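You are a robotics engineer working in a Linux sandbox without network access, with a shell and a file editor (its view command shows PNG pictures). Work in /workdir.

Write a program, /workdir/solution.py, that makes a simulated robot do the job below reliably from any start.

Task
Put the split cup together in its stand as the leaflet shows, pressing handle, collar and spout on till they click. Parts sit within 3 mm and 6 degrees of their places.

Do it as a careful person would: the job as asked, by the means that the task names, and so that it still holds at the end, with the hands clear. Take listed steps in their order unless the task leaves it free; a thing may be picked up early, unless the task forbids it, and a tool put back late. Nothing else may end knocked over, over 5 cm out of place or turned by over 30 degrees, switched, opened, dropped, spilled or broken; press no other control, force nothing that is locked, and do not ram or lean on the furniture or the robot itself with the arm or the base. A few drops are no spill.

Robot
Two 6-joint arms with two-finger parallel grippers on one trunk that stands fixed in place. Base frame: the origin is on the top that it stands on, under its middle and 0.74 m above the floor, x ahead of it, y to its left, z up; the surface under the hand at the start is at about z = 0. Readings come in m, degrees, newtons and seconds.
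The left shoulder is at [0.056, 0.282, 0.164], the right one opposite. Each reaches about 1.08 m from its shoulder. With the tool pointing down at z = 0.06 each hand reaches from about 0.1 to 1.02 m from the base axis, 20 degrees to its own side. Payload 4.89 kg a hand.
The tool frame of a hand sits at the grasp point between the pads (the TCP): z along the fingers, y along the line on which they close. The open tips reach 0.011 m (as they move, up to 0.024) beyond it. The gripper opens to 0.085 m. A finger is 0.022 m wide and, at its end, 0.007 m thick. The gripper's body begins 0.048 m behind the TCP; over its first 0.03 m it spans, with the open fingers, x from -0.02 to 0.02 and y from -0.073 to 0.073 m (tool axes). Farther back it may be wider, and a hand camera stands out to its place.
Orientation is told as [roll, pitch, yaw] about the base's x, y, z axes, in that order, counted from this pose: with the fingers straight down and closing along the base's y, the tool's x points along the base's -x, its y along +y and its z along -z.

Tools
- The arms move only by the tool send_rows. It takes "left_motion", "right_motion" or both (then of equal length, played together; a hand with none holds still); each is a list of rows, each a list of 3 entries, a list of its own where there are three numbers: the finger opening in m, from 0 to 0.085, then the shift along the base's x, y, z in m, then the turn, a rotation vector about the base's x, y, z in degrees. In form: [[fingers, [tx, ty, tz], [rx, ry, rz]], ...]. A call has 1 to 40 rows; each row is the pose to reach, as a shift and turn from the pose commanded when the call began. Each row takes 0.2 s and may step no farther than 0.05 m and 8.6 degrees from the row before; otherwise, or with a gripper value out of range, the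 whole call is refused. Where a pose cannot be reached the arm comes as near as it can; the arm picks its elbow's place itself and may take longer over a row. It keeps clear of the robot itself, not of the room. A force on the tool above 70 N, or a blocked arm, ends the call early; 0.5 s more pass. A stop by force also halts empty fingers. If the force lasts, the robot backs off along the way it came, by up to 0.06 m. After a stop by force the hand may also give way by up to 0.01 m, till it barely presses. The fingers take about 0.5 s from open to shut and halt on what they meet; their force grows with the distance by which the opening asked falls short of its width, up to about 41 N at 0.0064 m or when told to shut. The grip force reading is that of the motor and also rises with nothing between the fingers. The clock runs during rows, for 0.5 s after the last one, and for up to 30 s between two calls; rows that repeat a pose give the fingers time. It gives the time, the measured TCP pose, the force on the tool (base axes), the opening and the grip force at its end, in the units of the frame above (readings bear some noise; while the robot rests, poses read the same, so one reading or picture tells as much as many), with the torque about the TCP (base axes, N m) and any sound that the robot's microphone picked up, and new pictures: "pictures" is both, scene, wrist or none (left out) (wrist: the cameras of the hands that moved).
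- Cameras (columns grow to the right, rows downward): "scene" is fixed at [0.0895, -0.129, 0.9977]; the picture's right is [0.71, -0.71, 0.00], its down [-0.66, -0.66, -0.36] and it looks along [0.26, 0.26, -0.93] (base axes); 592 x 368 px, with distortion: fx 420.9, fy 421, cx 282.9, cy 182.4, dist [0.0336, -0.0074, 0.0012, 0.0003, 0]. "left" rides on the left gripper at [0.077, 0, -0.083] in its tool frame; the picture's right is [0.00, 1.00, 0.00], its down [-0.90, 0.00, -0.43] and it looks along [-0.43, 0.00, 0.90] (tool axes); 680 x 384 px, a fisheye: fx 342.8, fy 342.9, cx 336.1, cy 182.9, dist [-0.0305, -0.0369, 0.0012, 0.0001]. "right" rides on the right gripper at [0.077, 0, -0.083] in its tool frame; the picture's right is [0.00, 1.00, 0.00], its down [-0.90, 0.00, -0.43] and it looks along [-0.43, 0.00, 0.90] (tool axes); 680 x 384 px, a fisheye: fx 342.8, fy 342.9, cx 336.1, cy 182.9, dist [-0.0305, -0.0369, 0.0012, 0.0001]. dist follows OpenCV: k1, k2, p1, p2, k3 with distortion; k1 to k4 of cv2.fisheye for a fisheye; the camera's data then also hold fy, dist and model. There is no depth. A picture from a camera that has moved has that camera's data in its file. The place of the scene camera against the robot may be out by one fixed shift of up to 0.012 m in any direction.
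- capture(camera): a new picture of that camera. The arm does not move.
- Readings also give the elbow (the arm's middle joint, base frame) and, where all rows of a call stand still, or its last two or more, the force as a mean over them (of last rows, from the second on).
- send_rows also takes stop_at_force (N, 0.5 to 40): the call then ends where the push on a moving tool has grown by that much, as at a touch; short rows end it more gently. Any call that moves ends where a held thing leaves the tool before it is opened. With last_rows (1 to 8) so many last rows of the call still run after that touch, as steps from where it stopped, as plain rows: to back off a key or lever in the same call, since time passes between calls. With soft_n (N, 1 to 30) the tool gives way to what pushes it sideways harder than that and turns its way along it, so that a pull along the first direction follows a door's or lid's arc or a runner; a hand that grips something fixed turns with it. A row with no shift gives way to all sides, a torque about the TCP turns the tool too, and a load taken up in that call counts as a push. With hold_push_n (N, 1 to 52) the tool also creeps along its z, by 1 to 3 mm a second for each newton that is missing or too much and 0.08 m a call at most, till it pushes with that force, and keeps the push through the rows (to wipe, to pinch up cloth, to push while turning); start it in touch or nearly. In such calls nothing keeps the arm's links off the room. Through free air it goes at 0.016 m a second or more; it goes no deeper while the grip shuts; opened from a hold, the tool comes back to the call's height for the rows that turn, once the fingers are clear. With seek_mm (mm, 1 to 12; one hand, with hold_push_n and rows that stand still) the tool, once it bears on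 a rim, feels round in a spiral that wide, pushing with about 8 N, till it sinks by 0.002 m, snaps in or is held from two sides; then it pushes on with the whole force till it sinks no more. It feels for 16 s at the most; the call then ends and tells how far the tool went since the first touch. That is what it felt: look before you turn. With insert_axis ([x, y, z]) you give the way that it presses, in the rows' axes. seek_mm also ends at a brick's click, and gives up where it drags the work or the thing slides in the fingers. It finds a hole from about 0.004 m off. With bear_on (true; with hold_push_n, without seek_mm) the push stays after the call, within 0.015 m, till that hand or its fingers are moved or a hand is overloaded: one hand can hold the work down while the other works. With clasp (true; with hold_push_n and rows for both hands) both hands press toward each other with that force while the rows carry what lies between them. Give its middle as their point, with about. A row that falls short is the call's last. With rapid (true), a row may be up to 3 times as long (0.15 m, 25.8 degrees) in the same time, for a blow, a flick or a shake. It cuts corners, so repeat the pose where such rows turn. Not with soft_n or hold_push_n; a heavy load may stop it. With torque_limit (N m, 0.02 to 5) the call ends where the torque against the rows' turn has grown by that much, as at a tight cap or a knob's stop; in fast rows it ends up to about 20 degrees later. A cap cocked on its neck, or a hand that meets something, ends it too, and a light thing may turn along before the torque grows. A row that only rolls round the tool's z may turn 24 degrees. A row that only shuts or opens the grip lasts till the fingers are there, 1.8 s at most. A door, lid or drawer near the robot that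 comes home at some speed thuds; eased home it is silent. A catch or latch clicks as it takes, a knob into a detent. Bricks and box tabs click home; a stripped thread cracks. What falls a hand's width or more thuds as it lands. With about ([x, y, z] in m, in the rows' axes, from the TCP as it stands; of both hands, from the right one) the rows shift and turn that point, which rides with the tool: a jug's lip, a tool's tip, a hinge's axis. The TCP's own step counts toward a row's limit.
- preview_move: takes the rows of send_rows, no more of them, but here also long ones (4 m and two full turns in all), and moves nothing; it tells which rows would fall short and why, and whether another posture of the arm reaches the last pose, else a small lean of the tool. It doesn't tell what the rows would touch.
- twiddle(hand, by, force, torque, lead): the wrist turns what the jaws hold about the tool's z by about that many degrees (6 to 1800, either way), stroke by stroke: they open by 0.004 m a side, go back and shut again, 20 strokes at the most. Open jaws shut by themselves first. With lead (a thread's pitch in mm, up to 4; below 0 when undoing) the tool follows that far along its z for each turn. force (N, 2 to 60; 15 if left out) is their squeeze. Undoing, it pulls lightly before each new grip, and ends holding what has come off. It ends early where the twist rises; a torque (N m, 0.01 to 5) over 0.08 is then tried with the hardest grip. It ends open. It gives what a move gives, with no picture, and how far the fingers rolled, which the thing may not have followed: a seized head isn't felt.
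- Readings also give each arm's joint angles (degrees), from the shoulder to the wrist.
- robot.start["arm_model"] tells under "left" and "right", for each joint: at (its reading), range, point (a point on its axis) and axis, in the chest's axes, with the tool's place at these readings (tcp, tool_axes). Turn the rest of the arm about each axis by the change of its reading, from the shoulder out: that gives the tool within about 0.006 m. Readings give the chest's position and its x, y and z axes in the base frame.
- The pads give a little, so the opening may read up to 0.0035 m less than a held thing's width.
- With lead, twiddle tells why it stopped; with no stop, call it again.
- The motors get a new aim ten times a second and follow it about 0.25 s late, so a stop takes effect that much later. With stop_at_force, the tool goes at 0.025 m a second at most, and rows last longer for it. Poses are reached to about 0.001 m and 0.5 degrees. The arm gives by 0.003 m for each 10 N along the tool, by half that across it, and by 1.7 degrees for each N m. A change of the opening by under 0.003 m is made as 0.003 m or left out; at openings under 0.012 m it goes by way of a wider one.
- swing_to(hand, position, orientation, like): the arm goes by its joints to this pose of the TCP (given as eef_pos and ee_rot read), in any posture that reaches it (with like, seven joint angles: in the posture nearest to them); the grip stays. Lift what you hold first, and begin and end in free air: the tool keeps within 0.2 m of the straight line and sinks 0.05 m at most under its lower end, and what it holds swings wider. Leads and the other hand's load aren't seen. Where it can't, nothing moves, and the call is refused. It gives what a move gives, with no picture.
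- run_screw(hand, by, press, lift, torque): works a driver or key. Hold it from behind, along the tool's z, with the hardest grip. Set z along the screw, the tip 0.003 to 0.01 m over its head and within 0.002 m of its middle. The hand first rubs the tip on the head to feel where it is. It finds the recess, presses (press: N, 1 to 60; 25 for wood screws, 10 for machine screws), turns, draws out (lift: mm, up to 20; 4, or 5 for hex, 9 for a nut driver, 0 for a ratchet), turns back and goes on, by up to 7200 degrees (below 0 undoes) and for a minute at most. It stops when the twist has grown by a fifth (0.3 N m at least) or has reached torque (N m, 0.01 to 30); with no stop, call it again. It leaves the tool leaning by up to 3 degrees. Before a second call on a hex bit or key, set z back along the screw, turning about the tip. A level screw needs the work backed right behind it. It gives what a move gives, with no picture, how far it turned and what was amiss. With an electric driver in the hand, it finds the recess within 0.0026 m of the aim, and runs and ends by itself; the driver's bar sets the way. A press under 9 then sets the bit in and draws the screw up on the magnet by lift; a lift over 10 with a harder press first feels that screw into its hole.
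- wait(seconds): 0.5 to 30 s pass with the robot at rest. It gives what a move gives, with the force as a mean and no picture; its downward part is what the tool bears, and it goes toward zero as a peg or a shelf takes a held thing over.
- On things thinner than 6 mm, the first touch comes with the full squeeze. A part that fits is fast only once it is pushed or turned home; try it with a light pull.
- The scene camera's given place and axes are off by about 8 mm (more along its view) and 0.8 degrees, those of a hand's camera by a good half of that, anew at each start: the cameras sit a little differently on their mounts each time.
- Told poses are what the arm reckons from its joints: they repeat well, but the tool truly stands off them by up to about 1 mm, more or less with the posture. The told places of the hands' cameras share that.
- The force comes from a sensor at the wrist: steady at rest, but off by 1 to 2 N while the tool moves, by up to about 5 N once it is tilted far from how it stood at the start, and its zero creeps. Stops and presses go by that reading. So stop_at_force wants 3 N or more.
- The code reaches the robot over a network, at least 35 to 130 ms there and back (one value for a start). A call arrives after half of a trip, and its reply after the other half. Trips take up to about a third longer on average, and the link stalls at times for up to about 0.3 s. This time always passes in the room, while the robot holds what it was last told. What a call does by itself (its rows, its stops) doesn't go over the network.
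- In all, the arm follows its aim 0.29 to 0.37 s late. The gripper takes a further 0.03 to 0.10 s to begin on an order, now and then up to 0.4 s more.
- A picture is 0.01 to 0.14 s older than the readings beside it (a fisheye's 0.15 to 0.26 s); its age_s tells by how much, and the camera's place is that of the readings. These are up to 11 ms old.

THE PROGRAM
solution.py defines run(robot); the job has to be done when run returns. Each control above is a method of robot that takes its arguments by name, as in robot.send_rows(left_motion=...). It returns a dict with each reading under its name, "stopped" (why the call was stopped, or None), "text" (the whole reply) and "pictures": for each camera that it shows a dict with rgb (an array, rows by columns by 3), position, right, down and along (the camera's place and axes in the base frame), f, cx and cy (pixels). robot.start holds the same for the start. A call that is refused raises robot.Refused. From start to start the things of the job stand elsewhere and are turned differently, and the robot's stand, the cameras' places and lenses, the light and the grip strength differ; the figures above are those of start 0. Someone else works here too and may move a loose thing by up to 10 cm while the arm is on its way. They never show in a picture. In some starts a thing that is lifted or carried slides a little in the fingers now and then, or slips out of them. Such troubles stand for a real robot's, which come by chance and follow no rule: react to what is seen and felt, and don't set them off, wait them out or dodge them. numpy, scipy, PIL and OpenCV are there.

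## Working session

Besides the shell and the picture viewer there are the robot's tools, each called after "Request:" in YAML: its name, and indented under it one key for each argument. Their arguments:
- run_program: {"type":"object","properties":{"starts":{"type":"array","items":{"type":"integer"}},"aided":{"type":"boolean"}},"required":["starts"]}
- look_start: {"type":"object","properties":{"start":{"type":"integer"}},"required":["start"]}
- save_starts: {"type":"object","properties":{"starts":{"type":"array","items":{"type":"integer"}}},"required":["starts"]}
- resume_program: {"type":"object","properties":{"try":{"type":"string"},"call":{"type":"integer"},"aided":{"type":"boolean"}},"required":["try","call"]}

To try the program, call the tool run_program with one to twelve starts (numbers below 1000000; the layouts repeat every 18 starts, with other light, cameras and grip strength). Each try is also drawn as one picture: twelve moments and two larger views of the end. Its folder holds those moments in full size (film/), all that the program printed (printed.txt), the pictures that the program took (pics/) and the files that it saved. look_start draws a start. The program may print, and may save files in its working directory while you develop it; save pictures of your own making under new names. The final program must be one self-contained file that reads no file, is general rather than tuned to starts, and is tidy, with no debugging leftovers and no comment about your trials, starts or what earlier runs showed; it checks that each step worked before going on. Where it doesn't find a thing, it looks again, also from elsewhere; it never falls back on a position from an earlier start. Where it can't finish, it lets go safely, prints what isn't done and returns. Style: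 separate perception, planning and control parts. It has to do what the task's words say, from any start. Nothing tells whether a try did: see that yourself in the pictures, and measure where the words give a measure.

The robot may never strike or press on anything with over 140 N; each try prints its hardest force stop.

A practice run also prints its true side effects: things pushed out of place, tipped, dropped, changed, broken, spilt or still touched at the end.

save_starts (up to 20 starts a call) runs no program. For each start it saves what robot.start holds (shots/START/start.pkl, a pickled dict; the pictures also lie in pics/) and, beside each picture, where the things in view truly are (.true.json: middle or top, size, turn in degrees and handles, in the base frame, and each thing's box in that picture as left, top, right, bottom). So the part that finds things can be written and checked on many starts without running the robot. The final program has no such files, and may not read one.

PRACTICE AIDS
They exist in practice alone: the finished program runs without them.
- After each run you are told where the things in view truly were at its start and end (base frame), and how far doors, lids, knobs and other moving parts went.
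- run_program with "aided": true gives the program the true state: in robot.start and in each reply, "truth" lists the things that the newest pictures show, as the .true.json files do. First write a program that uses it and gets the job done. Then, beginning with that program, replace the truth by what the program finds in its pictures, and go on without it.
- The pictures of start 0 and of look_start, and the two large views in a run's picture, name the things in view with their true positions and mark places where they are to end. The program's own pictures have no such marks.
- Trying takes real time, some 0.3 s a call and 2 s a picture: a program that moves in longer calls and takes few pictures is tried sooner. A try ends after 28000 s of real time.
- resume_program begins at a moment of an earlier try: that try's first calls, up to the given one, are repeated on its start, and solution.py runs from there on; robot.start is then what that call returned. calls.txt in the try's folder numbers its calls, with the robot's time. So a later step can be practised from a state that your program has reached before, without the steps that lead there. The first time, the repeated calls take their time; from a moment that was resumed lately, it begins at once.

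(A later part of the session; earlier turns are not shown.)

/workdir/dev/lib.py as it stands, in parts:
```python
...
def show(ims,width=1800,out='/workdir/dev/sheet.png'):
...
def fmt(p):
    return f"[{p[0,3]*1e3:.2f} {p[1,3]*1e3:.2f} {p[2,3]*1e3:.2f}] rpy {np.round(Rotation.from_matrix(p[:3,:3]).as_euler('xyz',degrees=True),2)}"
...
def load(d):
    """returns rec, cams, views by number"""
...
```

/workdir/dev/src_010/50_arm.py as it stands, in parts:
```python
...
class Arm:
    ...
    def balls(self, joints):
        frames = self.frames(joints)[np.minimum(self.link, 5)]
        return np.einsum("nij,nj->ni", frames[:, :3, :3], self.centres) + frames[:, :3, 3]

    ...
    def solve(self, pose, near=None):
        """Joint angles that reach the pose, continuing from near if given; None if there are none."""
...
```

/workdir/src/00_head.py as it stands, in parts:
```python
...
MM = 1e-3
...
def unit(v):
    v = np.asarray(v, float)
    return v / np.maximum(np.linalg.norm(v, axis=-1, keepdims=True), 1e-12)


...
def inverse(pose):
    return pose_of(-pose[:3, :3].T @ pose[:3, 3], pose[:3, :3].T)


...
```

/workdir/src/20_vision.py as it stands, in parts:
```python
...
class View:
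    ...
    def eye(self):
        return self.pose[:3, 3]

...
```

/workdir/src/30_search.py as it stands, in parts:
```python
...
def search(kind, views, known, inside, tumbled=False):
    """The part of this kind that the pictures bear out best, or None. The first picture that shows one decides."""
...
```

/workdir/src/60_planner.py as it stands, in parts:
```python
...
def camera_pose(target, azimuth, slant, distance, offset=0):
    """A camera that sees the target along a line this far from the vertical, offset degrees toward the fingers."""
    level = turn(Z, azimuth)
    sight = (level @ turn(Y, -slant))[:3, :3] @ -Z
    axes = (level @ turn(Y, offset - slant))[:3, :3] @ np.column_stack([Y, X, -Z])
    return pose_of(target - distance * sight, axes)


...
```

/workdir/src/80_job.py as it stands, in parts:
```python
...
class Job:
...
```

View /workdir/dev/sheet.png

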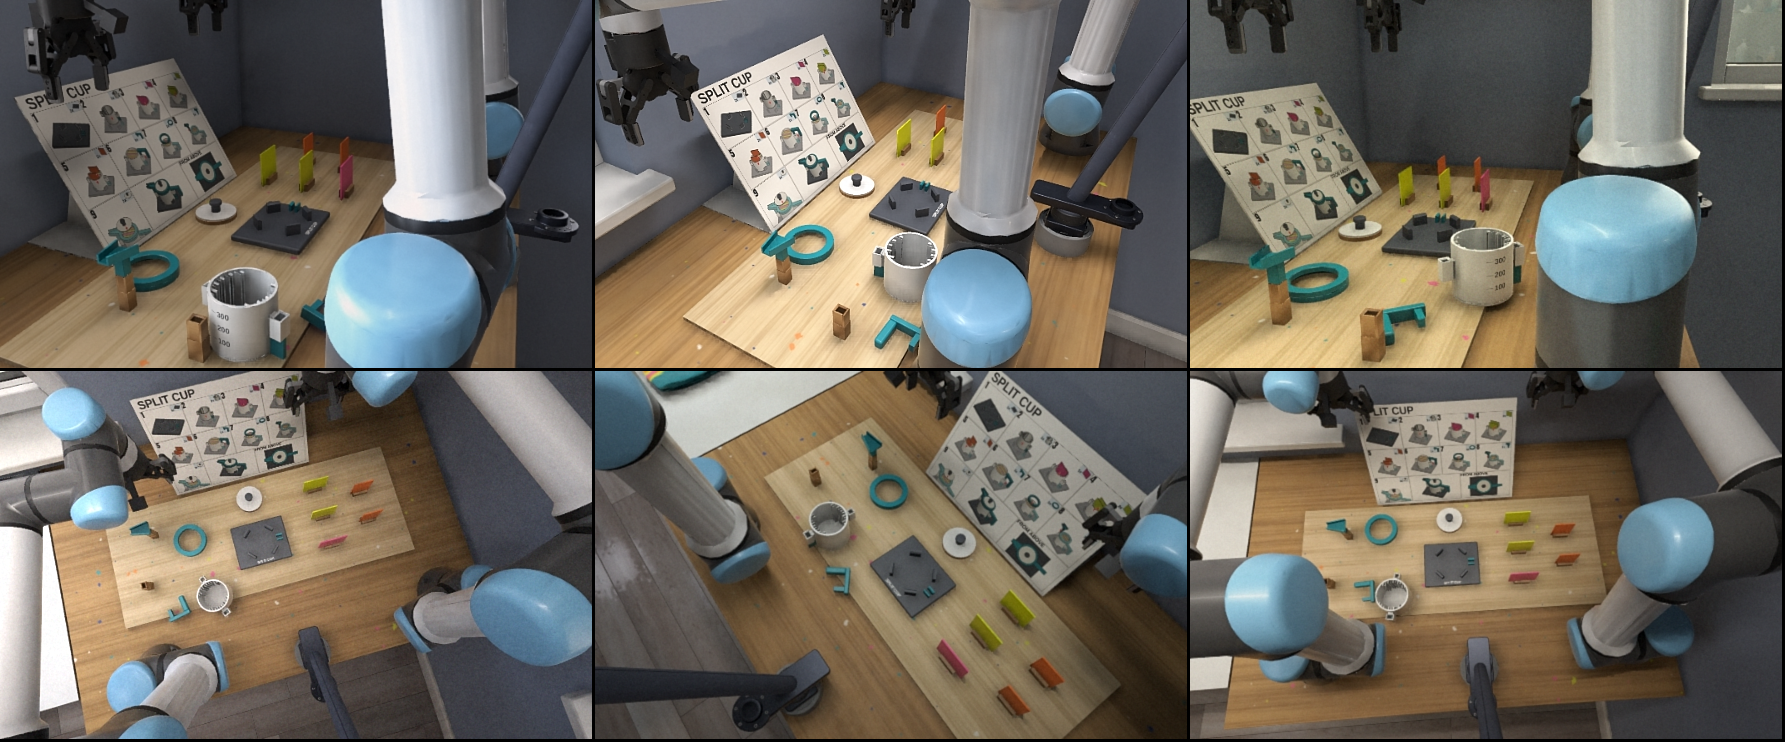

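```bash
cd /workdir && cat > dev/m.py <<'E'
exec(open('/workdir/dev/lib.py').read())
for s,tool,tgt in ((41,(231.6,-29.2,167.7),None),(40,(231.4,-37.8,171.4),None),(47,(232,-40.7,169.6),None)):
    rec=pickle.load(open(f'runs/014_start{s}/rec.pkl','rb'))
    class R: start=rec[0][1]
    J=Job(R); arm=J.driver.arms['right']
    log=open(f'runs/014_start{s}/log.txt').read()
    m=re.search(r'STAND stand \[(\S+) (\S+) (\S+)\] rpy \[ *(\S+) +(\S+) +(\S+)\]',log); st=np.array([float(m[k]) for k in (1,2,3)])*MM
    print(s,'stand',st)
    t=camera_pose(st+[0,-0.04,0],45,42,0.27)@inverse(J.cameras['right'].pose)
    print(t[:3,3]); t[:3,3]=np.array(tool)*MM
    j=arm.solve(t); print(j)
    c=arm.balls(j)
    for l in range(1,4):
        k=arm.link==l
        print(l, np.c_[c[k],arm.radii[k]][[0,-1]] , 'min y',(c[k][:,1]-arm.radii[k]).min(),'min x',(c[k][:,0]-arm.radii[k]).min())
    if s==41: print(np.c_[arm.link,c,arm.radii][arm.link<=3]); print(arm.points)
E
python3 dev/m.py
```

```text
41 stand [0.2891 0.0563 0.0248]
[ 0.2298 -0.0426  0.1676]
[ 48.6157 -12.2492 134.319  138.5415  91.0202   3.4765]
1 [[ 0.0601 -0.4199  0.1642  0.08  ]
 [-0.1181 -0.3831  0.5796  0.068 ]] min y -0.5509739490438088 min x -0.18612570313524804
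2 [[-0.0048 -0.483   0.5796  0.045 ]
 [ 0.2148 -0.2338  0.3714  0.048 ]] min y -0.5279739490438089 min x -0.0497795077192615
3 [[ 0.2148 -0.2338  0.3714  0.045 ]
 [ 0.1195 -0.1498  0.3714  0.048 ]] min y -0.2787556845592852 min x 0.05246940438720642
[[ 0.      0.0601 -0.4199  0.0342  0.078 ]
 [ 0.      0.0601 -0.4199  0.0775  0.078 ]
 [ 0.      0.0601 -0.4199  0.1209  0.078 ]
 [ 0.      0.0601 -0.4199  0.1642  0.078 ]
 [ 1.      0.0601 -0.4199  0.1642  0.08  ]
 [ 1.      0.0282 -0.3918  0.1642  0.08  ]
 [ 1.     -0.0037 -0.3637  0.1642  0.08  ]
 [ 1.     -0.0356 -0.3356  0.1642  0.08  ]
 [ 1.     -0.0674 -0.3075  0.1642  0.08  ]
 [ 1.     -0.0435 -0.3286  0.1642  0.05  ]
 [ 1.     -0.0474 -0.3331  0.1919  0.05  ]
 [ 1.     -0.0514 -0.3377  0.2196  0.05  ]
 [ 1.     -0.0554 -0.3422  0.2473  0.05  ]
 [ 1.     -0.0594 -0.3467  0.275   0.05  ]
 [ 1.     -0.0634 -0.3512  0.3027  0.05  ]
 [ 1.     -0.0673 -0.3557  0.3303  0.05  ]
 [ 1.     -0.0713 -0.3602  0.358   0.05  ]
 [ 1.     -0.0753 -0.3647  0.3857  0.05  ]
 [ 1.     -0.0793 -0.3692  0.4134  0.05  ]
 [ 1.     -0.0832 -0.3738  0.4411  0.05  ]
 [ 1.     -0.0872 -0.3783  0.4688  0.05  ]
 [ 1.     -0.0912 -0.3828  0.4965  0.05  ]
 [ 1.     -0.0952 -0.3873  0.5242  0.05  ]
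 [ 1.     -0.0991 -0.3918  0.5519  0.05  ]
 [ 1.     -0.1031 -0.3963  0.5796  0.05  ]
 [ 1.     -0.0048 -0.483   0.5796  0.068 ]
 [ 1.     -0.0331 -0.458   0.5796  0.068 ]
 [ 1.     -0.0615 -0.433   0.5796  0.068 ]
 [ 1.     -0.0898 -0.4081  0.5796  0.068 ]
 [ 1.     -0.1181 -0.3831  0.5796  0.068 ]
 [ 2.     -0.0048 -0.483   0.5796  0.045 ]
 [ 2.      0.0099 -0.4664  0.5657  0.045 ]
 [ 2.      0.0245 -0.4497  0.5518  0.045 ]
 [ 2.      0.0391 -0.4331  0.5379  0.045 ]
 [ 2.      0.0538 -0.4165  0.5241  0.045 ]
 [ 2.      0.0684 -0.3999  0.5102  0.045 ]
 [ 2.      0.0831 -0.3833  0.4963  0.045 ]
 [ 2.      0.0977 -0.3667  0.4824  0.045 ]
 [ 2.      0.1124 -0.3501  0.4686  0.045 ]
 [ 2.      0.127  -0.3334  0.4547  0.045 ]
 [ 2.      0.1416 -0.3168  0.4408  0.045 ]
 [ 2.      0.1563 -0.3002  0.4269  0.045 ]
 [ 2.      0.1709 -0.2836  0.4131  0.045 ]
 [ 2.      0.1856 -0.267   0.3992  0.045 ]
 [ 2.      0.2002 -0.2504  0.3853  0.045 ]
 [ 2.      0.2148 -0.2338  0.3714  0.045 ]
 [ 2.      0.2411 -0.2569  0.3714  0.048 ]
 [ 2.      0.228  -0.2453  0.3714  0.048 ]
 [ 2.      0.2148 -0.2338  0.3714  0.048 ]
 [ 3.      0.2148 -0.2338  0.3714  0.045 ]
 [ 3.      0.1958 -0.217   0.3714  0.045 ]
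 [ 3.      0.1767 -0.2002  0.3714  0.045 ]
 [ 3.      0.1576 -0.1834  0.3714  0.045 ]
 [ 3.      0.1386 -0.1666  0.3714  0.045 ]
 [ 3.      0.1195 -0.1498  0.3714  0.045 ]
 [ 3.      0.1005 -0.1713  0.3629  0.048 ]
 [ 3.      0.11   -0.1606  0.3672  0.048 ]
 [ 3.      0.1195 -0.1498  0.3714  0.048 ]]
[[ 0.0601 -0.4199  0.1642]
 [ 0.0197 -0.2879  0.1642]
 [ 0.1134 -0.3963  0.5853]
 [ 0.4872 -0.2819  0.5561]
 [ 0.45   -0.1604  0.5561]
 [ 0.5456 -0.1312  0.4561]]
40 stand [0.2896 0.0609 0.0267]
[ 0.2305 -0.0388  0.1696]
[ 47.6814 -14.0272 134.9375 137.4264  90.7983   2.5573]
1 [[ 0.06   -0.42    0.164   0.08  ]
 [-0.1262 -0.3898  0.5763  0.068 ]] min y -0.5594850855835765 min x -0.19417991155822276
2 [[-0.0145 -0.4915  0.5763  0.045 ]
 [ 0.2119 -0.2427  0.375   0.048 ]] min y -0.5364850855835765 min x -0.05949744478407078
3 [[ 0.2119 -0.2427  0.375   0.045 ]
 [ 0.118  -0.1573  0.375   0.048 ]] min y -0.2877334997993398 min x 0.05060454788422257
47 stand [0.2911 0.0576 0.0267]
[ 0.2317 -0.0412  0.1696]
[ 47.2484 -14.2246 135.3188 137.482   90.6783   2.0773]
1 [[ 0.0598 -0.4201  0.164   0.08  ]
 [-0.1272 -0.3895  0.576   0.068 ]] min y -0.5600135407706937 min x -0.19516236378609692
2 [[-0.0163 -0.492   0.5761  0.045 ]
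 [ 0.2117 -0.2455  0.3736  0.048 ]] min y -0.5370135407706937 min x -0.061254523862612
3 [[ 0.2117 -0.2455  0.3736  0.045 ]
 [ 0.1183 -0.1593  0.3736  0.048 ]] min y -0.29054328240099647 min x 0.05078518974168354
```

```bash
cd /workdir && cat > dev/m.py <<'E'
exec(open('/workdir/dev/lib.py').read())
rec,cams,V=load('runs/014_start42')
class R: start=rec[0][1]
J=Job(R); arm=J.driver.arms['right']
r=[r for k,r in rec if 'stand' in r and r['stand']][-1]; print(fmt(r['stand'][1]))
last=None
for n,v in V.items():
    j=arm.solve(v.tools['right'])
    if j is None: continue
    c=arm.balls(j); k=(arm.link==1)|(arm.link==2); i=np.argmin(np.where(k,c[:,1]-arm.radii,9))
    if last is None or np.abs(j-last).max()>1: print(n,j.round(1),c[i],arm.radii[i],'%.3f'%(c[i,1]-arm.radii[i]))
    last=j
ims=[]
for s in (17,15,4,1):
    im=cv2.imread(f'shots/{s}/pics/000_scene.png'); im=np.clip(im*1.5,0,255).astype(np.uint8); ims.append(cv2.resize(im,None,fx=1.5,fy=1.5,interpolation=cv2.INTER_CUBIC))
show(ims,1800)
E
python3 dev/m.py
```

```text
[343.59 60.51 23.24] rpy [ -0.1    0.02 -89.94]
0 [15.8  6.6 89.7 96.4 89.9 15.8] [ 0.0601 -0.4202  0.1639] 0.08 -0.500
1 [  9.5  -8.9 100.5  66.3  86.    8.5] [ 0.0601 -0.4202  0.1639] 0.08 -0.500
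5 [ 41.5   3.7 104.6 104.8  94.3 -48.2] [ 0.0601 -0.4202  0.1639] 0.08 -0.500
6 [  61.2    6.6  109.6  121.   120.2 -100. ] [ 0.0601 -0.4202  0.1639] 0.08 -0.500
7 [ 41.1  -9.7 132.2 139.   89.   -3.7] [ 0.0014 -0.4621  0.5829] 0.068 -0.530
8 [ -0.1 -17.4 115.8  98.2  89.8  -0.4] [ 0.0601 -0.4202  0.1639] 0.08 -0.500
9 [  27.2   20.8   91.3   92.5   69.1 -135.4] [ 0.0601 -0.4202  0.1639] 0.08 -0.500
13 [ 27.9 -13.7 132.6 116.6  88.7 -62.1] [-0.0322 -0.4611  0.5769] 0.068 -0.529
14 [ 45.6  10.6 101.3 111.9  90.  -44.3] [ 0.0601 -0.4202  0.1639] 0.08 -0.500
18 [ 45.3  11.1 103.  114.2  89.6 -44.1] [ 0.0601 -0.4202  0.1639] 0.08 -0.500
20 [ 22.1  -3.8 124.6 118.9  88.9 -67.8] [ 0.0601 -0.4202  0.1639] 0.08 -0.500
21 [ 44.5  11.6 100.1 111.7  89.9 -45.4] [ 0.0601 -0.4202  0.1639] 0.08 -0.500
23 [ 44.7  11.4 100.5 112.2  90.5 -44.2] [ 0.0601 -0.4202  0.1639] 0.08 -0.500
25 [ 44.4  12.2 101.4 113.3  89.9 -44.2] [ 0.0601 -0.4202  0.1639] 0.08 -0.500
27 [ 18.5   6.2 114.4 119.   89.7 -71.7] [ 0.0601 -0.4202  0.1639] 0.08 -0.500
28 [ 22.5  19.1  76.9  70.6  95.4 -11.3] [ 0.0601 -0.4202  0.1639] 0.08 -0.500
29 [  4.3  -3.4 120.3 117.2  81.1 -90.3] [ 0.0601 -0.4202  0.1639] 0.08 -0.500
30 [ 14.9   6.  115.2 118.8  84.2 -74.3] [ 0.0601 -0.4202  0.1639] 0.08 -0.500
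31 [ 20.1 -17.8 135.3 156.8  47.5 -64.3] [-0.0643 -0.4582  0.5686] 0.068 -0.526
34 [  25.1   20.5   77.1   77.1   70.4 -139.1] [ 0.0601 -0.4202  0.1639] 0.08 -0.500
52 [  0.2 -17.3 115.7  98.2  90.2   0.2] [ 0.0601 -0.4202  0.1639] 0.08 -0.500
62 [ 43.6 -12.7 116.6 103.6 115.6 -89.1] [-0.0124 -0.4794  0.5786] 0.068 -0.547
63 [ 27.    3.6 110.7 105.4  92.2 164.2] [ 0.0601 -0.4202  0.1639] 0.08 -0.500
66 [  9.5 -21.  128.5 131.1  79.9 158.5] [-0.0916 -0.4383  0.5607] 0.068 -0.506
67 [ 28.3  -4.2 122.5 123.4  97.8  54.9] [ 0.0601 -0.4202  0.1639] 0.08 -0.500
70 [ 19.  -29.4 121.6  71.1  74.9  34. ] [-0.1394 -0.4816  0.5343] 0.068 -0.550
71 [ 32.7 -20.4 111.6  75.3  84.2  90.8] [-0.0684 -0.4943  0.5624] 0.068 -0.562
75 [  0.  -17.4 115.8  98.3  90.    0.2] [ 0.0601 -0.4202  0.1639] 0.08 -0.500
81 [ 43.5 -12.6 116.6 103.7 115.7 -89.4] [-0.012  -0.4789  0.5788] 0.068 -0.547
82 [ 27.    3.5 110.9 105.7  92.3 164.3] [ 0.0601 -0.4202  0.1639] 0.08 -0.500
85 [  9.4 -21.2 128.7 131.5  79.7 158.4] [-0.0927 -0.4384  0.5602] 0.068 -0.506
86 [ 28.2  -4.2 122.5 123.5  97.6  55. ] [ 0.0601 -0.4202  0.1639] 0.08 -0.500
89 [ 19.3 -29.1 121.5  71.2  75.   34.2] [-0.1374 -0.4821  0.5353] 0.068 -0.550
90 [ 33.5 -19.8 111.6  75.9  84.6  94. ] [-0.0641 -0.494   0.5638] 0.068 -0.562
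94 [  0.1 -17.5 115.8  98.2  90.1   0.3] [ 0.0601 -0.4202  0.1639] 0.08 -0.500
100 [ 43.7 -12.6 116.8 103.9 115.9 -89.2] [-0.0121 -0.4793  0.5787] 0.068 -0.547
101 [ 27.    3.6 110.8 105.6  92.3 164.5] [ 0.0601 -0.4202  0.1639] 0.08 -0.500
104 [  9.4 -21.2 128.7 131.4  79.8 158.4] [-0.0928 -0.4383  0.5602] 0.068 -0.506
105 [ 28.1  -4.3 122.4 123.3  97.4  54.9] [ 0.0601 -0.4202  0.1639] 0.08 -0.500
108 [ 19.4 -29.2 121.5  71.4  75.   34.2] [-0.1376 -0.4823  0.5351] 0.068 -0.550
109 [ 33.1 -20.2 111.6  75.5  84.3  92.1] [-0.0665 -0.4943  0.563 ] 0.068 -0.562
113 [  0.1 -17.4 115.7  98.1  90.    0.3] [ 0.0601 -0.4202  0.1639] 0.08 -0.500
119 [ 43.7 -12.5 116.5 103.4 116.  -88.9] [-0.0111 -0.4785  0.579 ] 0.068 -0.546
120 [ 27.    3.8 110.5 105.1  92.4 164.4] [ 0.0601 -0.4202  0.1639] 0.08 -0.500
123 [  9.6 -21.2 128.8 131.6  80.  158.4] [-0.0925 -0.4387  0.5603] 0.068 -0.507
124 [ 28.3  -4.2 122.5 123.5  97.5  54.8] [ 0.0601 -0.4202  0.1639] 0.08 -0.500
127 [ 19.1 -29.2 121.5  71.2  75.   34.1] [-0.1383 -0.4816  0.5349] 0.068 -0.550
128 [ 33.5 -19.8 111.6  75.7  84.5  93.5] [-0.0641 -0.4941  0.5637] 0.068 -0.562
132 [  0.1 -17.6 115.9  98.5  90.1   0.1] [ 0.0601 -0.4202  0.1639] 0.08 -0.500
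138 [ 43.6 -12.8 116.8 103.8 115.9 -89.1] [-0.0129 -0.4799  0.5784] 0.068 -0.548
139 [ 27.    3.5 110.9 105.6  92.3 164.2] [ 0.0601 -0.4202  0.1639] 0.08 -0.500
142 [  9.6 -21.  128.7 131.6  80.  158.5] [-0.0915 -0.4386  0.5607] 0.068 -0.507
143 [ 28.2  -4.2 122.4 123.3  97.6  54.7] [ 0.0601 -0.4202  0.1639] 0.08 -0.500
146 [ 19.1 -29.3 121.5  71.1  74.9  34. ] [-0.1387 -0.4815  0.5347] 0.068 -0.549
147 [ 32.9 -20.3 111.6  75.5  84.2  91.6] [-0.0675 -0.4943  0.5626] 0.068 -0.562
151 [  0.  -17.4 115.8  98.4  90.   -0.1] [ 0.0601 -0.4202  0.1639] 0.08 -0.500
157 [ 43.8 -12.7 116.8 103.9 116.  -89.1] [-0.0122 -0.4797  0.5786] 0.068 -0.548
158 [ 26.9   3.6 110.8 105.5  92.1 164.3] [ 0.0601 -0.4202  0.1639] 0.08 -0.500
161 [  9.6 -21.2 128.8 131.6  80.1 158.5] [-0.0926 -0.439   0.5602] 0.068 -0.507
162 [ 28.3  -4.2 122.5 123.6  97.6  55. ] [ 0.0601 -0.4202  0.1639] 0.08 -0.500
165 [ 19.2 -29.1 121.5  71.1  75.   33.8] [-0.1374 -0.4813  0.5354] 0.068 -0.549
```

View /workdir/dev/sheet.png

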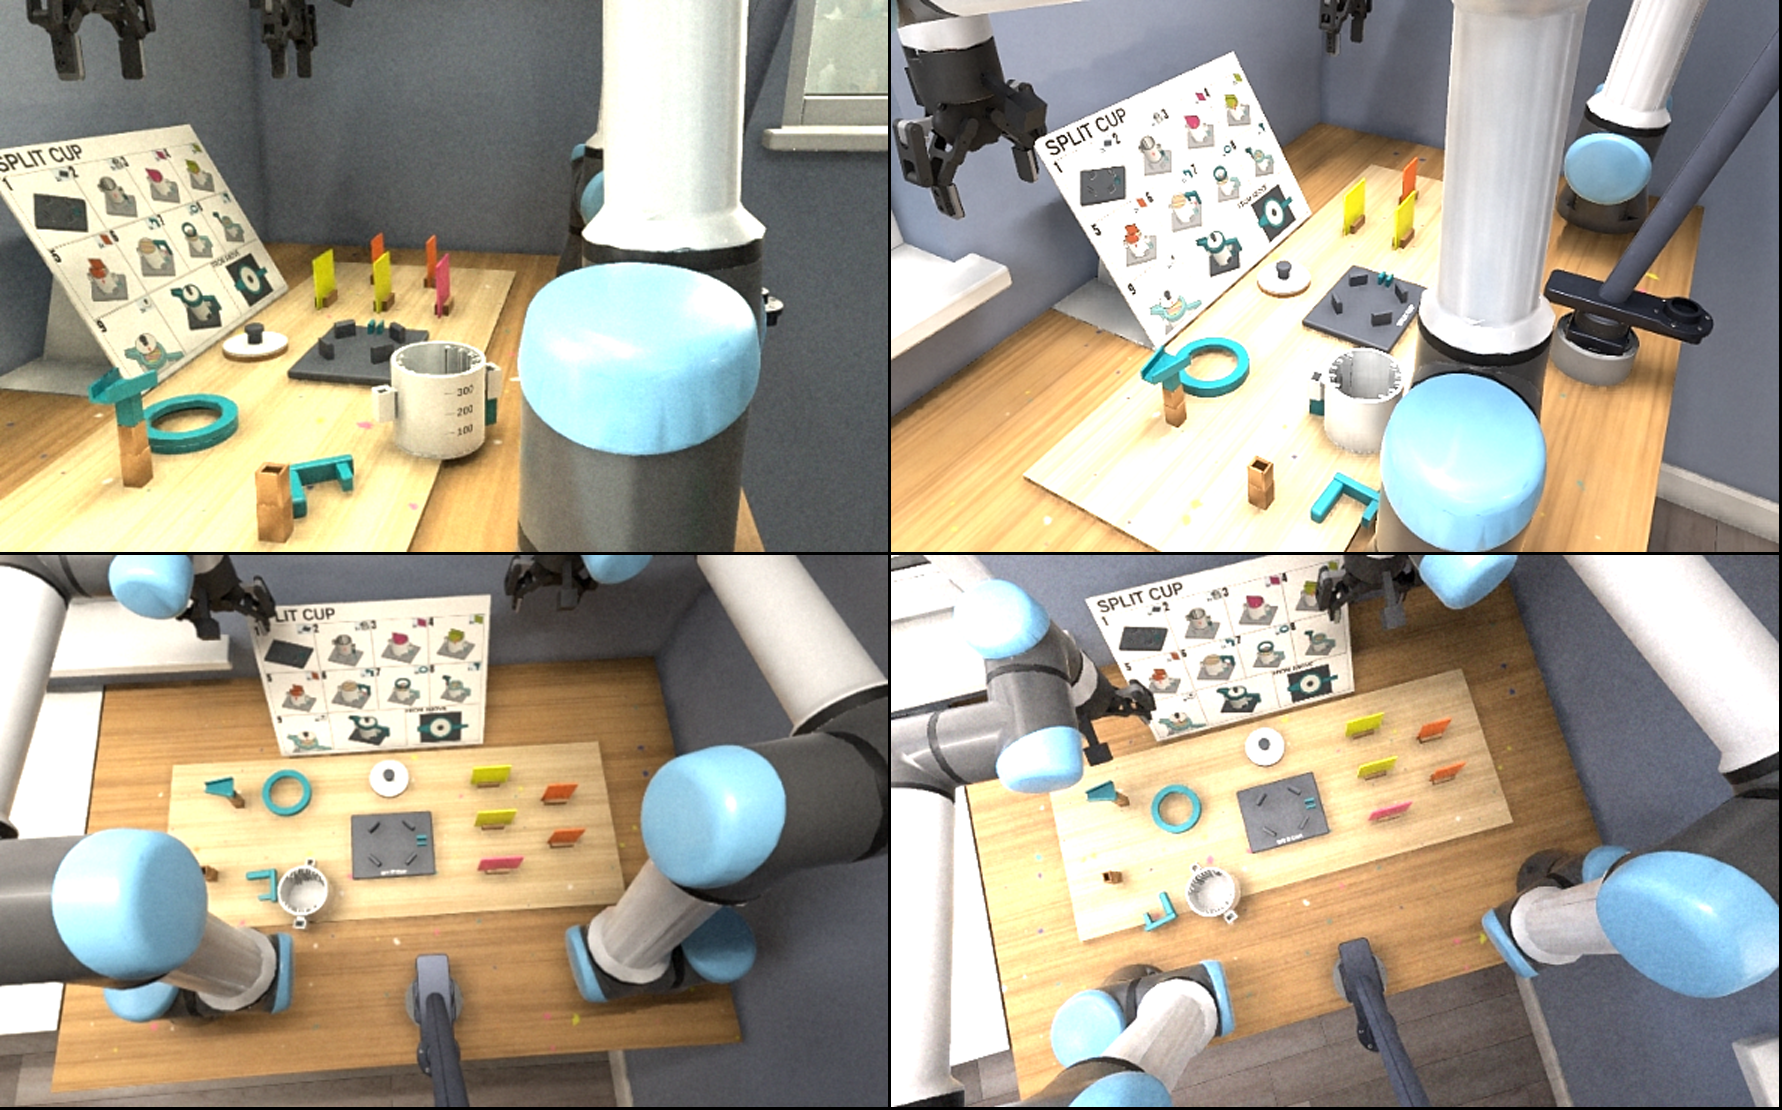

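```bash
cd /workdir && cat > dev/m.py <<'E'
exec(open('/workdir/dev/lib.py').read())
def ray(s,px):
    p=pickle.load(open(f'shots/{s}/start.pkl','rb'))['pictures']['scene']
    K=np.array([[p['f'],0,p['cx']],[0,p['fy'],p['cy']],[0,0,1]])
    u=cv2.undistortPoints(np.array([[px]],float),K,np.array(p['dist'],float))[0,0]
    return np.array(p['position']),unit(u[0]*np.array(p['right'])+u[1]*np.array(p['down'])+p['along'])
def lev(s,px,z=0):
    e,r=ray(s,px); return e+r*(z-e[2])/r[2]
def stand(s):
    T=json.load(open(f'shots/{s}/pics/000_scene.true.json')); T=T if isinstance(T,list) else T.get('things',T)
    return np.array([t for t in T if t['name']=='cup stand'][0]['centre'])
def P(x,y,ox,oy): return ((x-ox)/1.5,(y-oy)/1.5)
for s,o,pts in ((1,(891,555),[(1600,848),(1500,560),(1290,790)]),(4,(0,555),[(657,657),(738,1040),(393,843),(105,686),(52,1090)]),(17,(0,0),[(265,243),(555,255)]),(15,(891,0),[(1322,125),(1703,208)])):
    st=stand(s); print(s,st)
    for p in pts: print('   ',p,lev(s,P(*p,*o))-st*[1,1,0])
def tri(a):
    A=np.zeros((3,3)); b=np.zeros(3)
    for s,px,rel in a:
        e,r=ray(s,px); e=e-(stand(s)*[1,1,0] if rel else 0); M=np.eye(3)-np.outer(r,r); A+=M; b+=M@e
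    return np.linalg.solve(A,b)
print('sill corner',tri([(15,P(1008,265,891,0),1),(4,P(232,662,0,555),1)]))
print('mast front',tri([(15,P(1555,275,891,0),0),(4,P(433,956,0,555),0),(1,P(1352,942,891,555),0)]))
print('pole foot',tri([(15,P(1608,295,891,0),0),(4,P(435,995,0,555),0),(1,P(1366,985,891,555),0)]))
e,r=ray(15,P(1778,50,891,0)); print('pole',e+r*(-e[1]/r[1]))
e,r=ray(15,P(1712,322,891,0)); print('back',e+r*(-e[1]/r[1]))
for px in ((765,140),(790,95)):
    e,r=ray(17,P(*px,0,0)); st=stand(17); print('window',e+r*((st[1]-0.62-e[1])/r[1])-st*[1,1,0])
E
python3 dev/m.py
```

```text
1 [0.343 0.06  0.026]
    (1600, 848) [-0.2406 -0.5853  0.    ]
    (1500, 560) [ 0.4062 -0.586   0.    ]
    (1290, 790) [ 0.0334 -0.0198  0.    ]Traceback (most recent call last):
  File "/workdir/dev/m.py", line 14, in <module>
    st=stand(s); print(s,st)
  File "/workdir/dev/m.py", line 11, in stand
    return np.array([t for t in T if t['name']=='cup stand'][0]['centre'])
                    ~~~~~~~~~~~~~~~~~~~~~~~~~~~~~~~~~~~~~~~~^^^
IndexError: list index out of range
```

```bash
cd /workdir && python3 - <<'E'
import json
for s in range(18):
    T=json.load(open(f'shots/{s}/pics/000_scene.true.json')); T=T if isinstance(T,list) else T.get('things',T)
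    print(s,[(t['name'],t['centre']) for t in T if t['name'] in ('cup stand','long divider')], len(T))
T=json.load(open(f'shots/4/pics/000_scene.true.json')); print([t['name'] for t in T])
T=json.load(open(f'shots/1/pics/000_scene.true.json')); print([(t['name'],t['centre'],t['size']) for t in T])
E
```

```text
0 [('long divider', [0.284, -0.14, 0.047]), ('cup stand', [0.343, 0.06, 0.026])] 13
1 [('long divider', [0.284, -0.14, 0.047]), ('cup stand', [0.343, 0.06, 0.026])] 13
2 [('long divider', [0.284, -0.19, 0.047]), ('cup stand', [0.343, 0.01, 0.026])] 13
3 [('long divider', [0.284, -0.19, 0.047]), ('cup stand', [0.343, 0.01, 0.026])] 13
4 [('long divider', [0.234, -0.14, 0.047])] 11
5 [('long divider', [0.234, -0.14, 0.047]), ('cup stand', [0.293, 0.06, 0.026])] 13
6 [('long divider', [0.284, -0.14, 0.047]), ('cup stand', [0.343, 0.06, 0.026])] 13
7 [('long divider', [0.235, -0.24, 0.047]), ('cup stand', [0.293, -0.04, 0.026])] 13
8 [('long divider', [0.284, -0.14, 0.047]), ('cup stand', [0.343, 0.06, 0.026])] 13
9 [('long divider', [0.284, -0.19, 0.047]), ('cup stand', [0.343, 0.01, 0.026])] 13
10 [('long divider', [0.284, -0.19, 0.047]), ('cup stand', [0.343, 0.01, 0.026])] 13
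11 [('long divider', [0.234, -0.14, 0.047])] 11
12 [('long divider', [0.284, -0.19, 0.047]), ('cup stand', [0.343, 0.01, 0.026])] 13
13 [('long divider', [0.234, -0.14, 0.047])] 11
14 [('long divider', [0.284, -0.19, 0.047]), ('cup stand', [0.343, 0.01, 0.026])] 13
15 [('long divider', [0.234, -0.14, 0.047])] 11
16 [('long divider', [0.234, -0.14, 0.047])] 12
17 [('long divider', [0.284, -0.19, 0.047]), ('cup stand', [0.343, 0.01, 0.026])] 13Traceback (most recent call last):
  File "<stdin>", line 5, in <module>
TypeError: string indices must be integers, not 'str'
```

```bash
cd /workdir && sed -i "s/return np.array(\[t for t in T if t\['name'\]=='cup stand'\]\[0\]\['centre'\])/return np.array([t for t in T if t['name']=='long divider'][0]['centre'])+[0.059,0.2,0]/" dev/m.py && python3 dev/m.py; grep -n "leant" runs/0*/printed.txt runs/0*/log.txt 2>/dev/null | grep -v 014_ | cut -c1-250 | head
```

```text
1 [0.343 0.06  0.047]
    (1600, 848) [-0.2406 -0.5853  0.    ]
    (1500, 560) [ 0.4062 -0.586   0.    ]
    (1290, 790) [ 0.0334 -0.0198  0.    ]
4 [0.293 0.06  0.047]
    (657, 657) [ 0.3879 -0.6032  0.    ]
    (738, 1040) [-0.3989 -0.5772  0.    ]
    (393, 843) [0.0088 0.0057 0.    ]
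    (105, 686) [0.412  0.6027 0.    ]
    (52, 1090) [-0.3801  0.6136  0.    ]
17 [0.343 0.01  0.047]
    (265, 243) [ 0.3698 -0.5624 -0.    ]
    (555, 255) [-0.2107 -0.5856  0.    ]
15 [0.293 0.06  0.047]
    (1322, 125) [ 0.3874 -0.6057  0.    ]
    (1703, 208) [-0.4049 -0.588   0.    ]
sill corner [0.3486 0.2815 0.1493]
mast front [0.0638 0.0067 0.1236]
pole foot [-0.0031  0.0063  0.117 ]
pole [-0.0835  0.      0.4214]
back [-0.1212  0.      0.1117]
window [-0.5613 -0.62    0.2187]
window [-0.5915 -0.62    0.2955]
runs/013_start0/log.txt:197:  #213 t=412.4 l n=10 g=24 d=[43.2 -0.  25.1] r=0  -> [407.6 -40.3  93.9] F [-1.6, -3.4, -0.2] gap 23.6/0.1 the left wrist leant on something, up to 6 N
runs/013_start0/log.txt:198:  #214 t=415.8 r n=13 g=85 d=[ 125.5 -206.4   57.7] r=56  -> [ 419.5 -285.3  269.3] F [0.1, 0.1, -0.1] gap 84.8/0.0 the left wrist leant on something, up to 6 N
runs/013_start0/log.txt:199:  #215 t=419.9 l n=16 g=0 d=[-64.6  40.3  55.1] r=60  -> [342.9  -0.2 149. ] F [0.1, 0.1, 0.4] gap 0.0/33.3 the left wrist leant on something, up to 6 N
```

```bash
cd /workdir; grep -n -E "MISHAP|TRACK|PLAN|FIND|^    " runs/014_start44/log.txt | head -50 | cut -c1-220; echo; grep -n -B3 -A12 "PLAN handle" runs/014_start37/log.txt | head -60 | cut -c1-250
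```

```text
15:FIND v[0, 1, 2, 3, 4, 5, 6, 7] 9.5s missing [] {}
16:    cup [303.6 464.1 9.1] rpy [  -0.3   -0.2 -169.4] sup 0.74 ev 974 vs truth [-0.2  1.   0.1] tilt 0
17:    collar [435.5 221.6 8.2] rpy [-0.3  0.2 -2.4] sup 0.86 ev 1895 vs truth [ 0.5  0.7 -0.8] tilt 0
18:    handle [221.4 236.5 16.2] rpy [ 90.7  -2.9 -89.7] sup 0.89 ev 627 vs truth [-0.6 -0.   0.1] tilt 90
19:    spout [448.9 363.5 40.4] rpy [ -0.   1. -90.] sup 0.54 ev 432 vs truth [ 0.9  2.4 -0.6] tilt 0
20:    lid [483.8 60.1 10.2] rpy [-0.1  0.5 -0.4] sup 0.79 ev 957 vs truth [ 0.9  0.1 -0.1] tilt 0
21:    long divider [282.8 -140.6 8.8] rpy [ 2.4 -0.1 90. ] sup 0.82 ev 486 vs truth [ 0.4 -0.7 -0.8] tilt 2
22:    medium divider [373.6 -140.7 9.3] rpy [ 2.2 -0.3 90. ] sup 0.90 ev 927 vs truth [ 1.1 -0.9 -0.2] tilt 2
23:    medium divider [464.1 -140.9 9.6] rpy [ 2.1  0.1 89.9] sup 0.88 ev 930 vs truth [ 1.5 -0.8  0.1] tilt 2
24:    short divider [418.8 -271.5 9.2] rpy [ 2.3  0.1 89.9] sup 0.81 ev 563 vs truth [ 1.3 -1.5 -0.3] tilt 2
25:    short divider [328.3 -271.4 10.3] rpy [ 2.4  0.6 89.8] sup 0.79 ev 325 vs truth [ 0.8 -1.   0.8] tilt 2
26:PLAN cup 0.5s ('left', 'grasp', '[0.0 -40.9 84.4] rpy [180.   0.   0.]', 'w', 4.7, 'lean 0')
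28:TRACK v8 False cup [303.6 464.1 9.1] rpy [  -0.3   -0.2 -169.4] sup 0.74 ev 974 vs truth [-0.2  1.   0.1] tilt 0
29:MISHAP the cup is no longer where it was
33:FIND v[9, 10] 2.3s missing [] {}
34:    cup [303.6 463.2 8.9] rpy [  -0.2    0.2 -169.8] sup 0.74 ev 578 vs truth [-0.5  0.  -0.1] tilt 0
35:FIND v[9, 10] 0.0s missing [] {'tumbled': True}
36:PLAN cup 0.0s ('left', 'grasp', '[0.0 -40.9 84.4] rpy [180.   0.   0.]', 'w', 4.7, 'lean 0')
38:TRACK v11 False cup [303.6 463.2 8.9] rpy [  -0.2    0.2 -169.8] sup 0.74 ev 578 vs truth [-0.5  0.  -0.1] tilt 0
39:MISHAP the cup is no longer where it was
43:FIND v[12, 13] 2.6s missing [] {}
44:    cup [303.3 463.3 9.1] rpy [ 0.3 -0.1 12.2] sup 0.72 ev 530 vs truth [-0.7  0.1  0.1] tilt 0
45:FIND v[12, 13] 0.0s missing [] {'tumbled': True}
46:PLAN cup 0.0s ('left', 'grasp', '[0.0 -40.9 84.4] rpy [180.   0. 180.]', 'w', 4.7, 'lean 0')
48:TRACK v14 False cup [303.3 463.3 9.1] rpy [ 0.3 -0.1 12.2] sup 0.72 ev 530 vs truth [-0.7  0.1  0.1] tilt 0
49:MISHAP the cup is no longer where it was
53:FIND v[15, 16] 2.9s missing [] {}
54:    cup [303.5 463.6 8.9] rpy [ 0.3 -0.1 11.7] sup 0.69 ev 511 vs truth [-0.6  0.4 -0.1] tilt 0
55:FIND v[15, 16] 0.0s missing [] {'tumbled': True}
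56:PLAN cup 0.0s ('left', 'grasp', '[0.0 -40.9 84.4] rpy [180.   0. 180.]', 'w', 4.7, 'lean 0')
58:TRACK v17 False cup [303.5 463.6 8.9] rpy [ 0.3 -0.1 11.7] sup 0.69 ev 511 vs truth [-0.6  0.4 -0.1] tilt 0
59:MISHAP the cup is no longer where it was
63:FIND v[18, 19] 2.6s missing [] {}
64:    cup [303.6 463.5 8.9] rpy [  -0.1    0.2 -169.7] sup 0.71 ev 560 vs truth [-0.5  0.3 -0.1] tilt 0
65:FIND v[18, 19] 0.0s missing [] {'tumbled': True}
66:PLAN cup 0.0s ('left', 'grasp', '[0.0 -40.9 84.4] rpy [180.   0.   0.]', 'w', 4.7, 'lean 0')
68:TRACK v20 False cup [303.6 463.5 8.9] rpy [  -0.1    0.2 -169.7] sup 0.71 ev 560 vs truth [-0.5  0.3 -0.1] tilt 0
69:MISHAP the cup is no longer where it was
73:FIND v[21, 22] 1.8s missing [] {}
74:    cup [303.4 463.4 9.1] rpy [  -0.1    0.2 -169.7] sup 0.75 ev 588 vs truth [-0.7  0.3  0.1] tilt 0
75:FIND v[21, 22] 0.0s missing [] {'tumbled': True}
76:PLAN cup 0.0s ('left', 'grasp', '[0.0 -40.9 84.4] rpy [180.   0.   0.]', 'w', 4.7, 'lean 0')
78:TRACK v23 False cup [303.4 463.4 9.1] rpy [  -0.1    0.2 -169.7] sup 0.75 ev 588 vs truth [-0.7  0.3  0.1] tilt 0
79:MISHAP the cup is no longer where it was
83:FIND v[24, 25] 1.9s missing [] {}
84:    cup [303.4 463.2 9.3] rpy [ 0.1 -0.1 12.3] sup 0.67 ev 498 vs truth [-0.7  0.1  0.3] tilt 0
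85:FIND v[24, 25] 0.0s missing [] {'tumbled': True}
86:PLAN cup 0.0s ('left', 'grasp', '[0.0 -40.9 84.4] rpy [180.   0. 180.]', 'w', 4.7, 'lean 0')
88:TRACK v26 False cup [303.4 463.2 9.3] rpy [ 0.1 -0.1 12.3] sup 0.67 ev 498 vs truth [-0.7  0.1  0.3] tilt 0
89:MISHAP the cup is no longer where it was

164-  #175 t=354.1 r n=3 g=12 d=[0. 0. 0.] r=0  -> [317.7  60.7 130.8] F [0.0, -0.5, 0.0] gap 11.9/0.0 
165-  #176 t=356.8 r n=10 g=12 d=[ 0.1 -0.6 50. ] r=0  -> [318.1  60.2 180. ] F [-0.1, 0.0, -0.7] gap 11.9/0.0 
166-PLACED v[40, 41] True short divider [318.4 60.2 26.7] rpy [  0.8  -0.3 -90. ] sup 0.48 ev 48 vs truth [ 0.9 -0.7 -0.8] tilt 0
167:PLAN handle 0.5s ('right', 'grasp', '[44.5 19.1 16.1] rpy [180. -45. -90.]', 'w', 14.5, 'lean 43')
168-  #180 t=363.2 l n=17 g=85 d=[205.6 143.   -0.8] r=42  -> [420.1 285.  270.2] F [0.3, -0.3, 0.5] gap 85.1/0.1 
169-  #181 t=364.9 l n=5 g=85 d=[ 0.   0.2 -0.1] r=0  -> [420.1 285.  270.2] F [0.1, -0.3, 0.5] gap 85.1/0.0 
170-MISHAP no clear way for the right arm
171-  #182 t=367.7 l n=10 g=85 d=[-164.8   41.9    4.1] r=36  -> [255.4 327.1 274.2] F [1.8, -0.1, -0.8] gap 85.1/0.0 
172-  #185 t=374.1 l n=22 g=85 d=[-26.7 -57.7 -87.2] r=116  -> [228.8 269.5 187.2] F [0.1, 0.1, -0.5] gap 85.1/0.0 
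173-  #186 t=375.6 l n=4 g=85 d=[-2.4 -3.4 -5.1] r=7  -> [226.4 266.2 182.2] F [0.3, 0.1, -1.2] gap 85.1/0.2 
174-FIND v[42, 43] 1.1s missing [] {}
175-    handle [221.5 365.2 17.6] rpy [ 89.5   0.5 -78.4] sup 0.91 ev 185 vs truth [-0.4 -0.1 -0.5] tilt 90
176-FIND v[42, 43] 0.0s missing [] {'tumbled': True}
177:PLAN handle 0.2s ('right', 'grasp', '[44.5 19.1 16.1] rpy [180. -45. -90.]', 'w', 14.5, 'lean 44')
178-  #189 t=382.7 l n=19 g=85 d=[193.8  19.4  88. ] r=95  -> [420.  286.1 269.7] F [-0.3, -0.7, -0.9] gap 85.1/0.1 
179-  #190 t=384.4 l n=5 g=85 d=[ 0.1 -0.2  0.1] r=0  -> [419.9 286.  269.7] F [-0.1, -0.4, -0.9] gap 85.1/0.1 
180-MISHAP no clear way for the right arm
181-  #191 t=387.2 l n=10 g=85 d=[-164.7   40.8    4.3] r=36  -> [254.8 326.5 274.3] F [2.7, 0.2, -0.8] gap 85.1/0.0 
182-  #194 t=393.6 l n=22 g=85 d=[-26.7 -57.7 -87.3] r=116  -> [228.9 268.9 186.9] F [0.9, 0.2, -0.5] gap 85.1/0.0 
183-  #195 t=395.1 l n=4 g=85 d=[-2.5 -3.4 -5. ] r=7  -> [226.7 265.4 182.2] F [1.0, 0.2, -0.1] gap 85.1/0.0 
184-FIND v[44, 45] 1.2s missing [] {}
185-    handle [221.2 365.3 17.0] rpy [ 88.5   0.  -78.2] sup 0.98 ev 198 vs truth [-0.6 -0.1 -0.8] tilt 90
186-FIND v[44, 45] 0.0s missing [] {'tumbled': True}
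187:PLAN handle 0.2s ('right', 'grasp', '[44.5 19.1 16.1] rpy [180. -45. -90.]', 'w', 14.5, 'lean 44')
188-  #198 t=402.3 l n=19 g=85 d=[193.8  20.1  88. ] r=95  -> [420.  285.8 270. ] F [-1.1, -0.3, -1.2] gap 85.1/0.1 
189-  #199 t=404.0 l n=5 g=85 d=[ 0.1 -0.1 -0. ] r=0  -> [420.  285.8 270. ] F [-0.7, -0.3, -1.4] gap 85.1/0.0 
190-MISHAP no clear way for the right arm
191-  #200 t=406.8 l n=10 g=85 d=[-164.9   40.9    4.2] r=36  -> [255.5 326.7 274.5] F [2.2, -0.2, -1.1] gap 85.1/0.0 
192-  #203 t=413.2 l n=22 g=85 d=[-26.9 -57.7 -87.4] r=116  -> [227.9 268.5 187.2] F [0.9, 0.2, -0.6] gap 85.1/0.1 
193-  #204 t=414.7 l n=4 g=85 d=[-2.2 -3.3 -5.1] r=7  -> [226.3 265.4 182.1] F [0.5, 0.0, -0.8] gap 85.1/0.0 
194-FIND v[46, 47] 1.2s missing [] {}
195-    handle [221.2 365.2 16.8] rpy [ 88.5   0.1 -78.1] sup 0.95 ev 169 vs truth [-0.6 -0.1 -1. ] tilt 90
196-FIND v[46, 47] 0.0s missing [] {'tumbled': True}
197:PLAN handle 0.2s ('right', 'grasp', '[44.5 19.1 16.1] rpy [180. -45. -90.]', 'w', 14.5, 'lean 43')
198-  #207 t=421.9 l n=19 g=85 d=[194.1  20.1  88. ] r=95  -> [420.2 285.8 269.6] F [0.2, -0.4, 0.3] gap 85.1/0.0 
199-  #208 t=423.6 l n=5 g=85 d=[-0.  -0.1  0.1] r=0  -> [420.2 285.7 269.6] F [0.3, -0.3, 0.3] gap 85.1/0.1 
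200-MISHAP no clear way for the right arm
201-  #209 t=426.4 l n=10 g=85 d=[-165.    40.8    4.4] r=36  -> [255.5 326.2 274. ] F [2.3, 0.5, -0.8] gap 85.1/0.0 
202-  #212 t=432.8 l n=22 g=85 d=[-27.  -57.6 -87.2] r=116  -> [228.3 268.9 186.6] F [1.0, 1.0, -0.1] gap 85.1/0.1 
203-  #213 t=434.3 l n=4 g=85 d=[-2.4 -3.4 -4.9] r=7  -> [225.7 265.6 182.3] F [1.1, 0.1, 0.0] gap 85.1/0.0 
204-FIND v[48, 49] 1.0s missing [] {}
205-    handle [221.4 365.2 17.6] rpy [ 89.7   0.3 -78.6] sup 0.89 ev 181 vs truth [-0.6 -0.1 -0.5] tilt 90
206-FIND v[48, 49] 0.0s missing [] {'tumbled': True}
207:PLAN handle 0.2s ('right', 'grasp', '[44.5 19.1 16.1] rpy [180. -45. -90.]', 'w', 14.5, 'lean 45')
208-  #216 t=441.1 l n=19 g=85 d=[194.3  20.1  87.9] r=95  -> [420.4 285.6 269.6] F [0.1, 0.1, -0.8] gap 85.1/0.1 
209-  #217 t=442.9 l n=5 g=85 d=[-0.1 -0.   0.1] r=0  -> [420.3 285.6 269.6] F [-0.1, 0.1, -0.7] gap 85.1/0.1 
210-MISHAP no clear way for the right arm
211-  #218 t=445.6 l n=10 g=85 d=[-165.    40.8    4.4] r=36  -> [254.9 326.4 274.2] F [2.0, -0.1, -1.4] gap 85.1/0.0 
212-  #221 t=452.0 l n=22 g=85 d=[-26.8 -57.6 -87.3] r=116  -> [228.7 268.3 186.7] F [0.3, 0.4, -0.9] gap 85.1/0.0 
213-  #222 t=453.5 l n=4 g=85 d=[-2.5 -3.2 -4.9] r=7  -> [225.4 265.5 181.9] F [0.6, -0.2, -0.7] gap 85.1/0.1 
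214-FIND v[50, 51] 0.8s missing [] {}
215-    handle [221.3 365.4 17.5] rpy [ 89.1   0.4 -78.3] sup 0.97 ev 196 vs truth [-0.5  0.1 -0.6] tilt 90
216-FIND v[50, 51] 0.0s missing [] {'tumbled': True}
217:PLAN handle 0.1s ('right', 'grasp', '[44.5 19.1 16.1] rpy [180. -45. -90.]', 'w', 14.5, 'lean 44')
218-  #225 t=460.1 l n=19 g=85 d=[194.4  20.1  88.1] r=95  -> [420.1 285.4 270.6] F [0.0, 0.4, -0.8] gap 85.1/0.1 
219-  #226 t=461.9 l n=5 g=85 d=[ 0.   0.  -0.2] r=0  -> [420.  285.3 270.6] F [-0.4, 0.2, -0.8] gap 85.1/0.0 
220-MISHAP no clear way for the right arm
221-  #227 t=464.6 l n=10 g=85 d=[-164.8   41.2    4. ] r=36  -> [255.3 326.3 273.9] F [2.2, -0.2, -1.6] gap 85.1/0.0 
222-  #230 t=471.0 l n=22 g=85 d=[-26.8 -57.6 -87.2] r=116  -> [228.6 268.7 187.1] F [0.7, 0.2, -0.8] gap 85.1/0.1 
223-  #231 t=472.5 l n=4 g=85 d=[-2.4 -3.3 -5.1] r=7  -> [226.2 265.7 182. ] F [0.6, -0.1, -0.1] gap 85.1/0.1 
```

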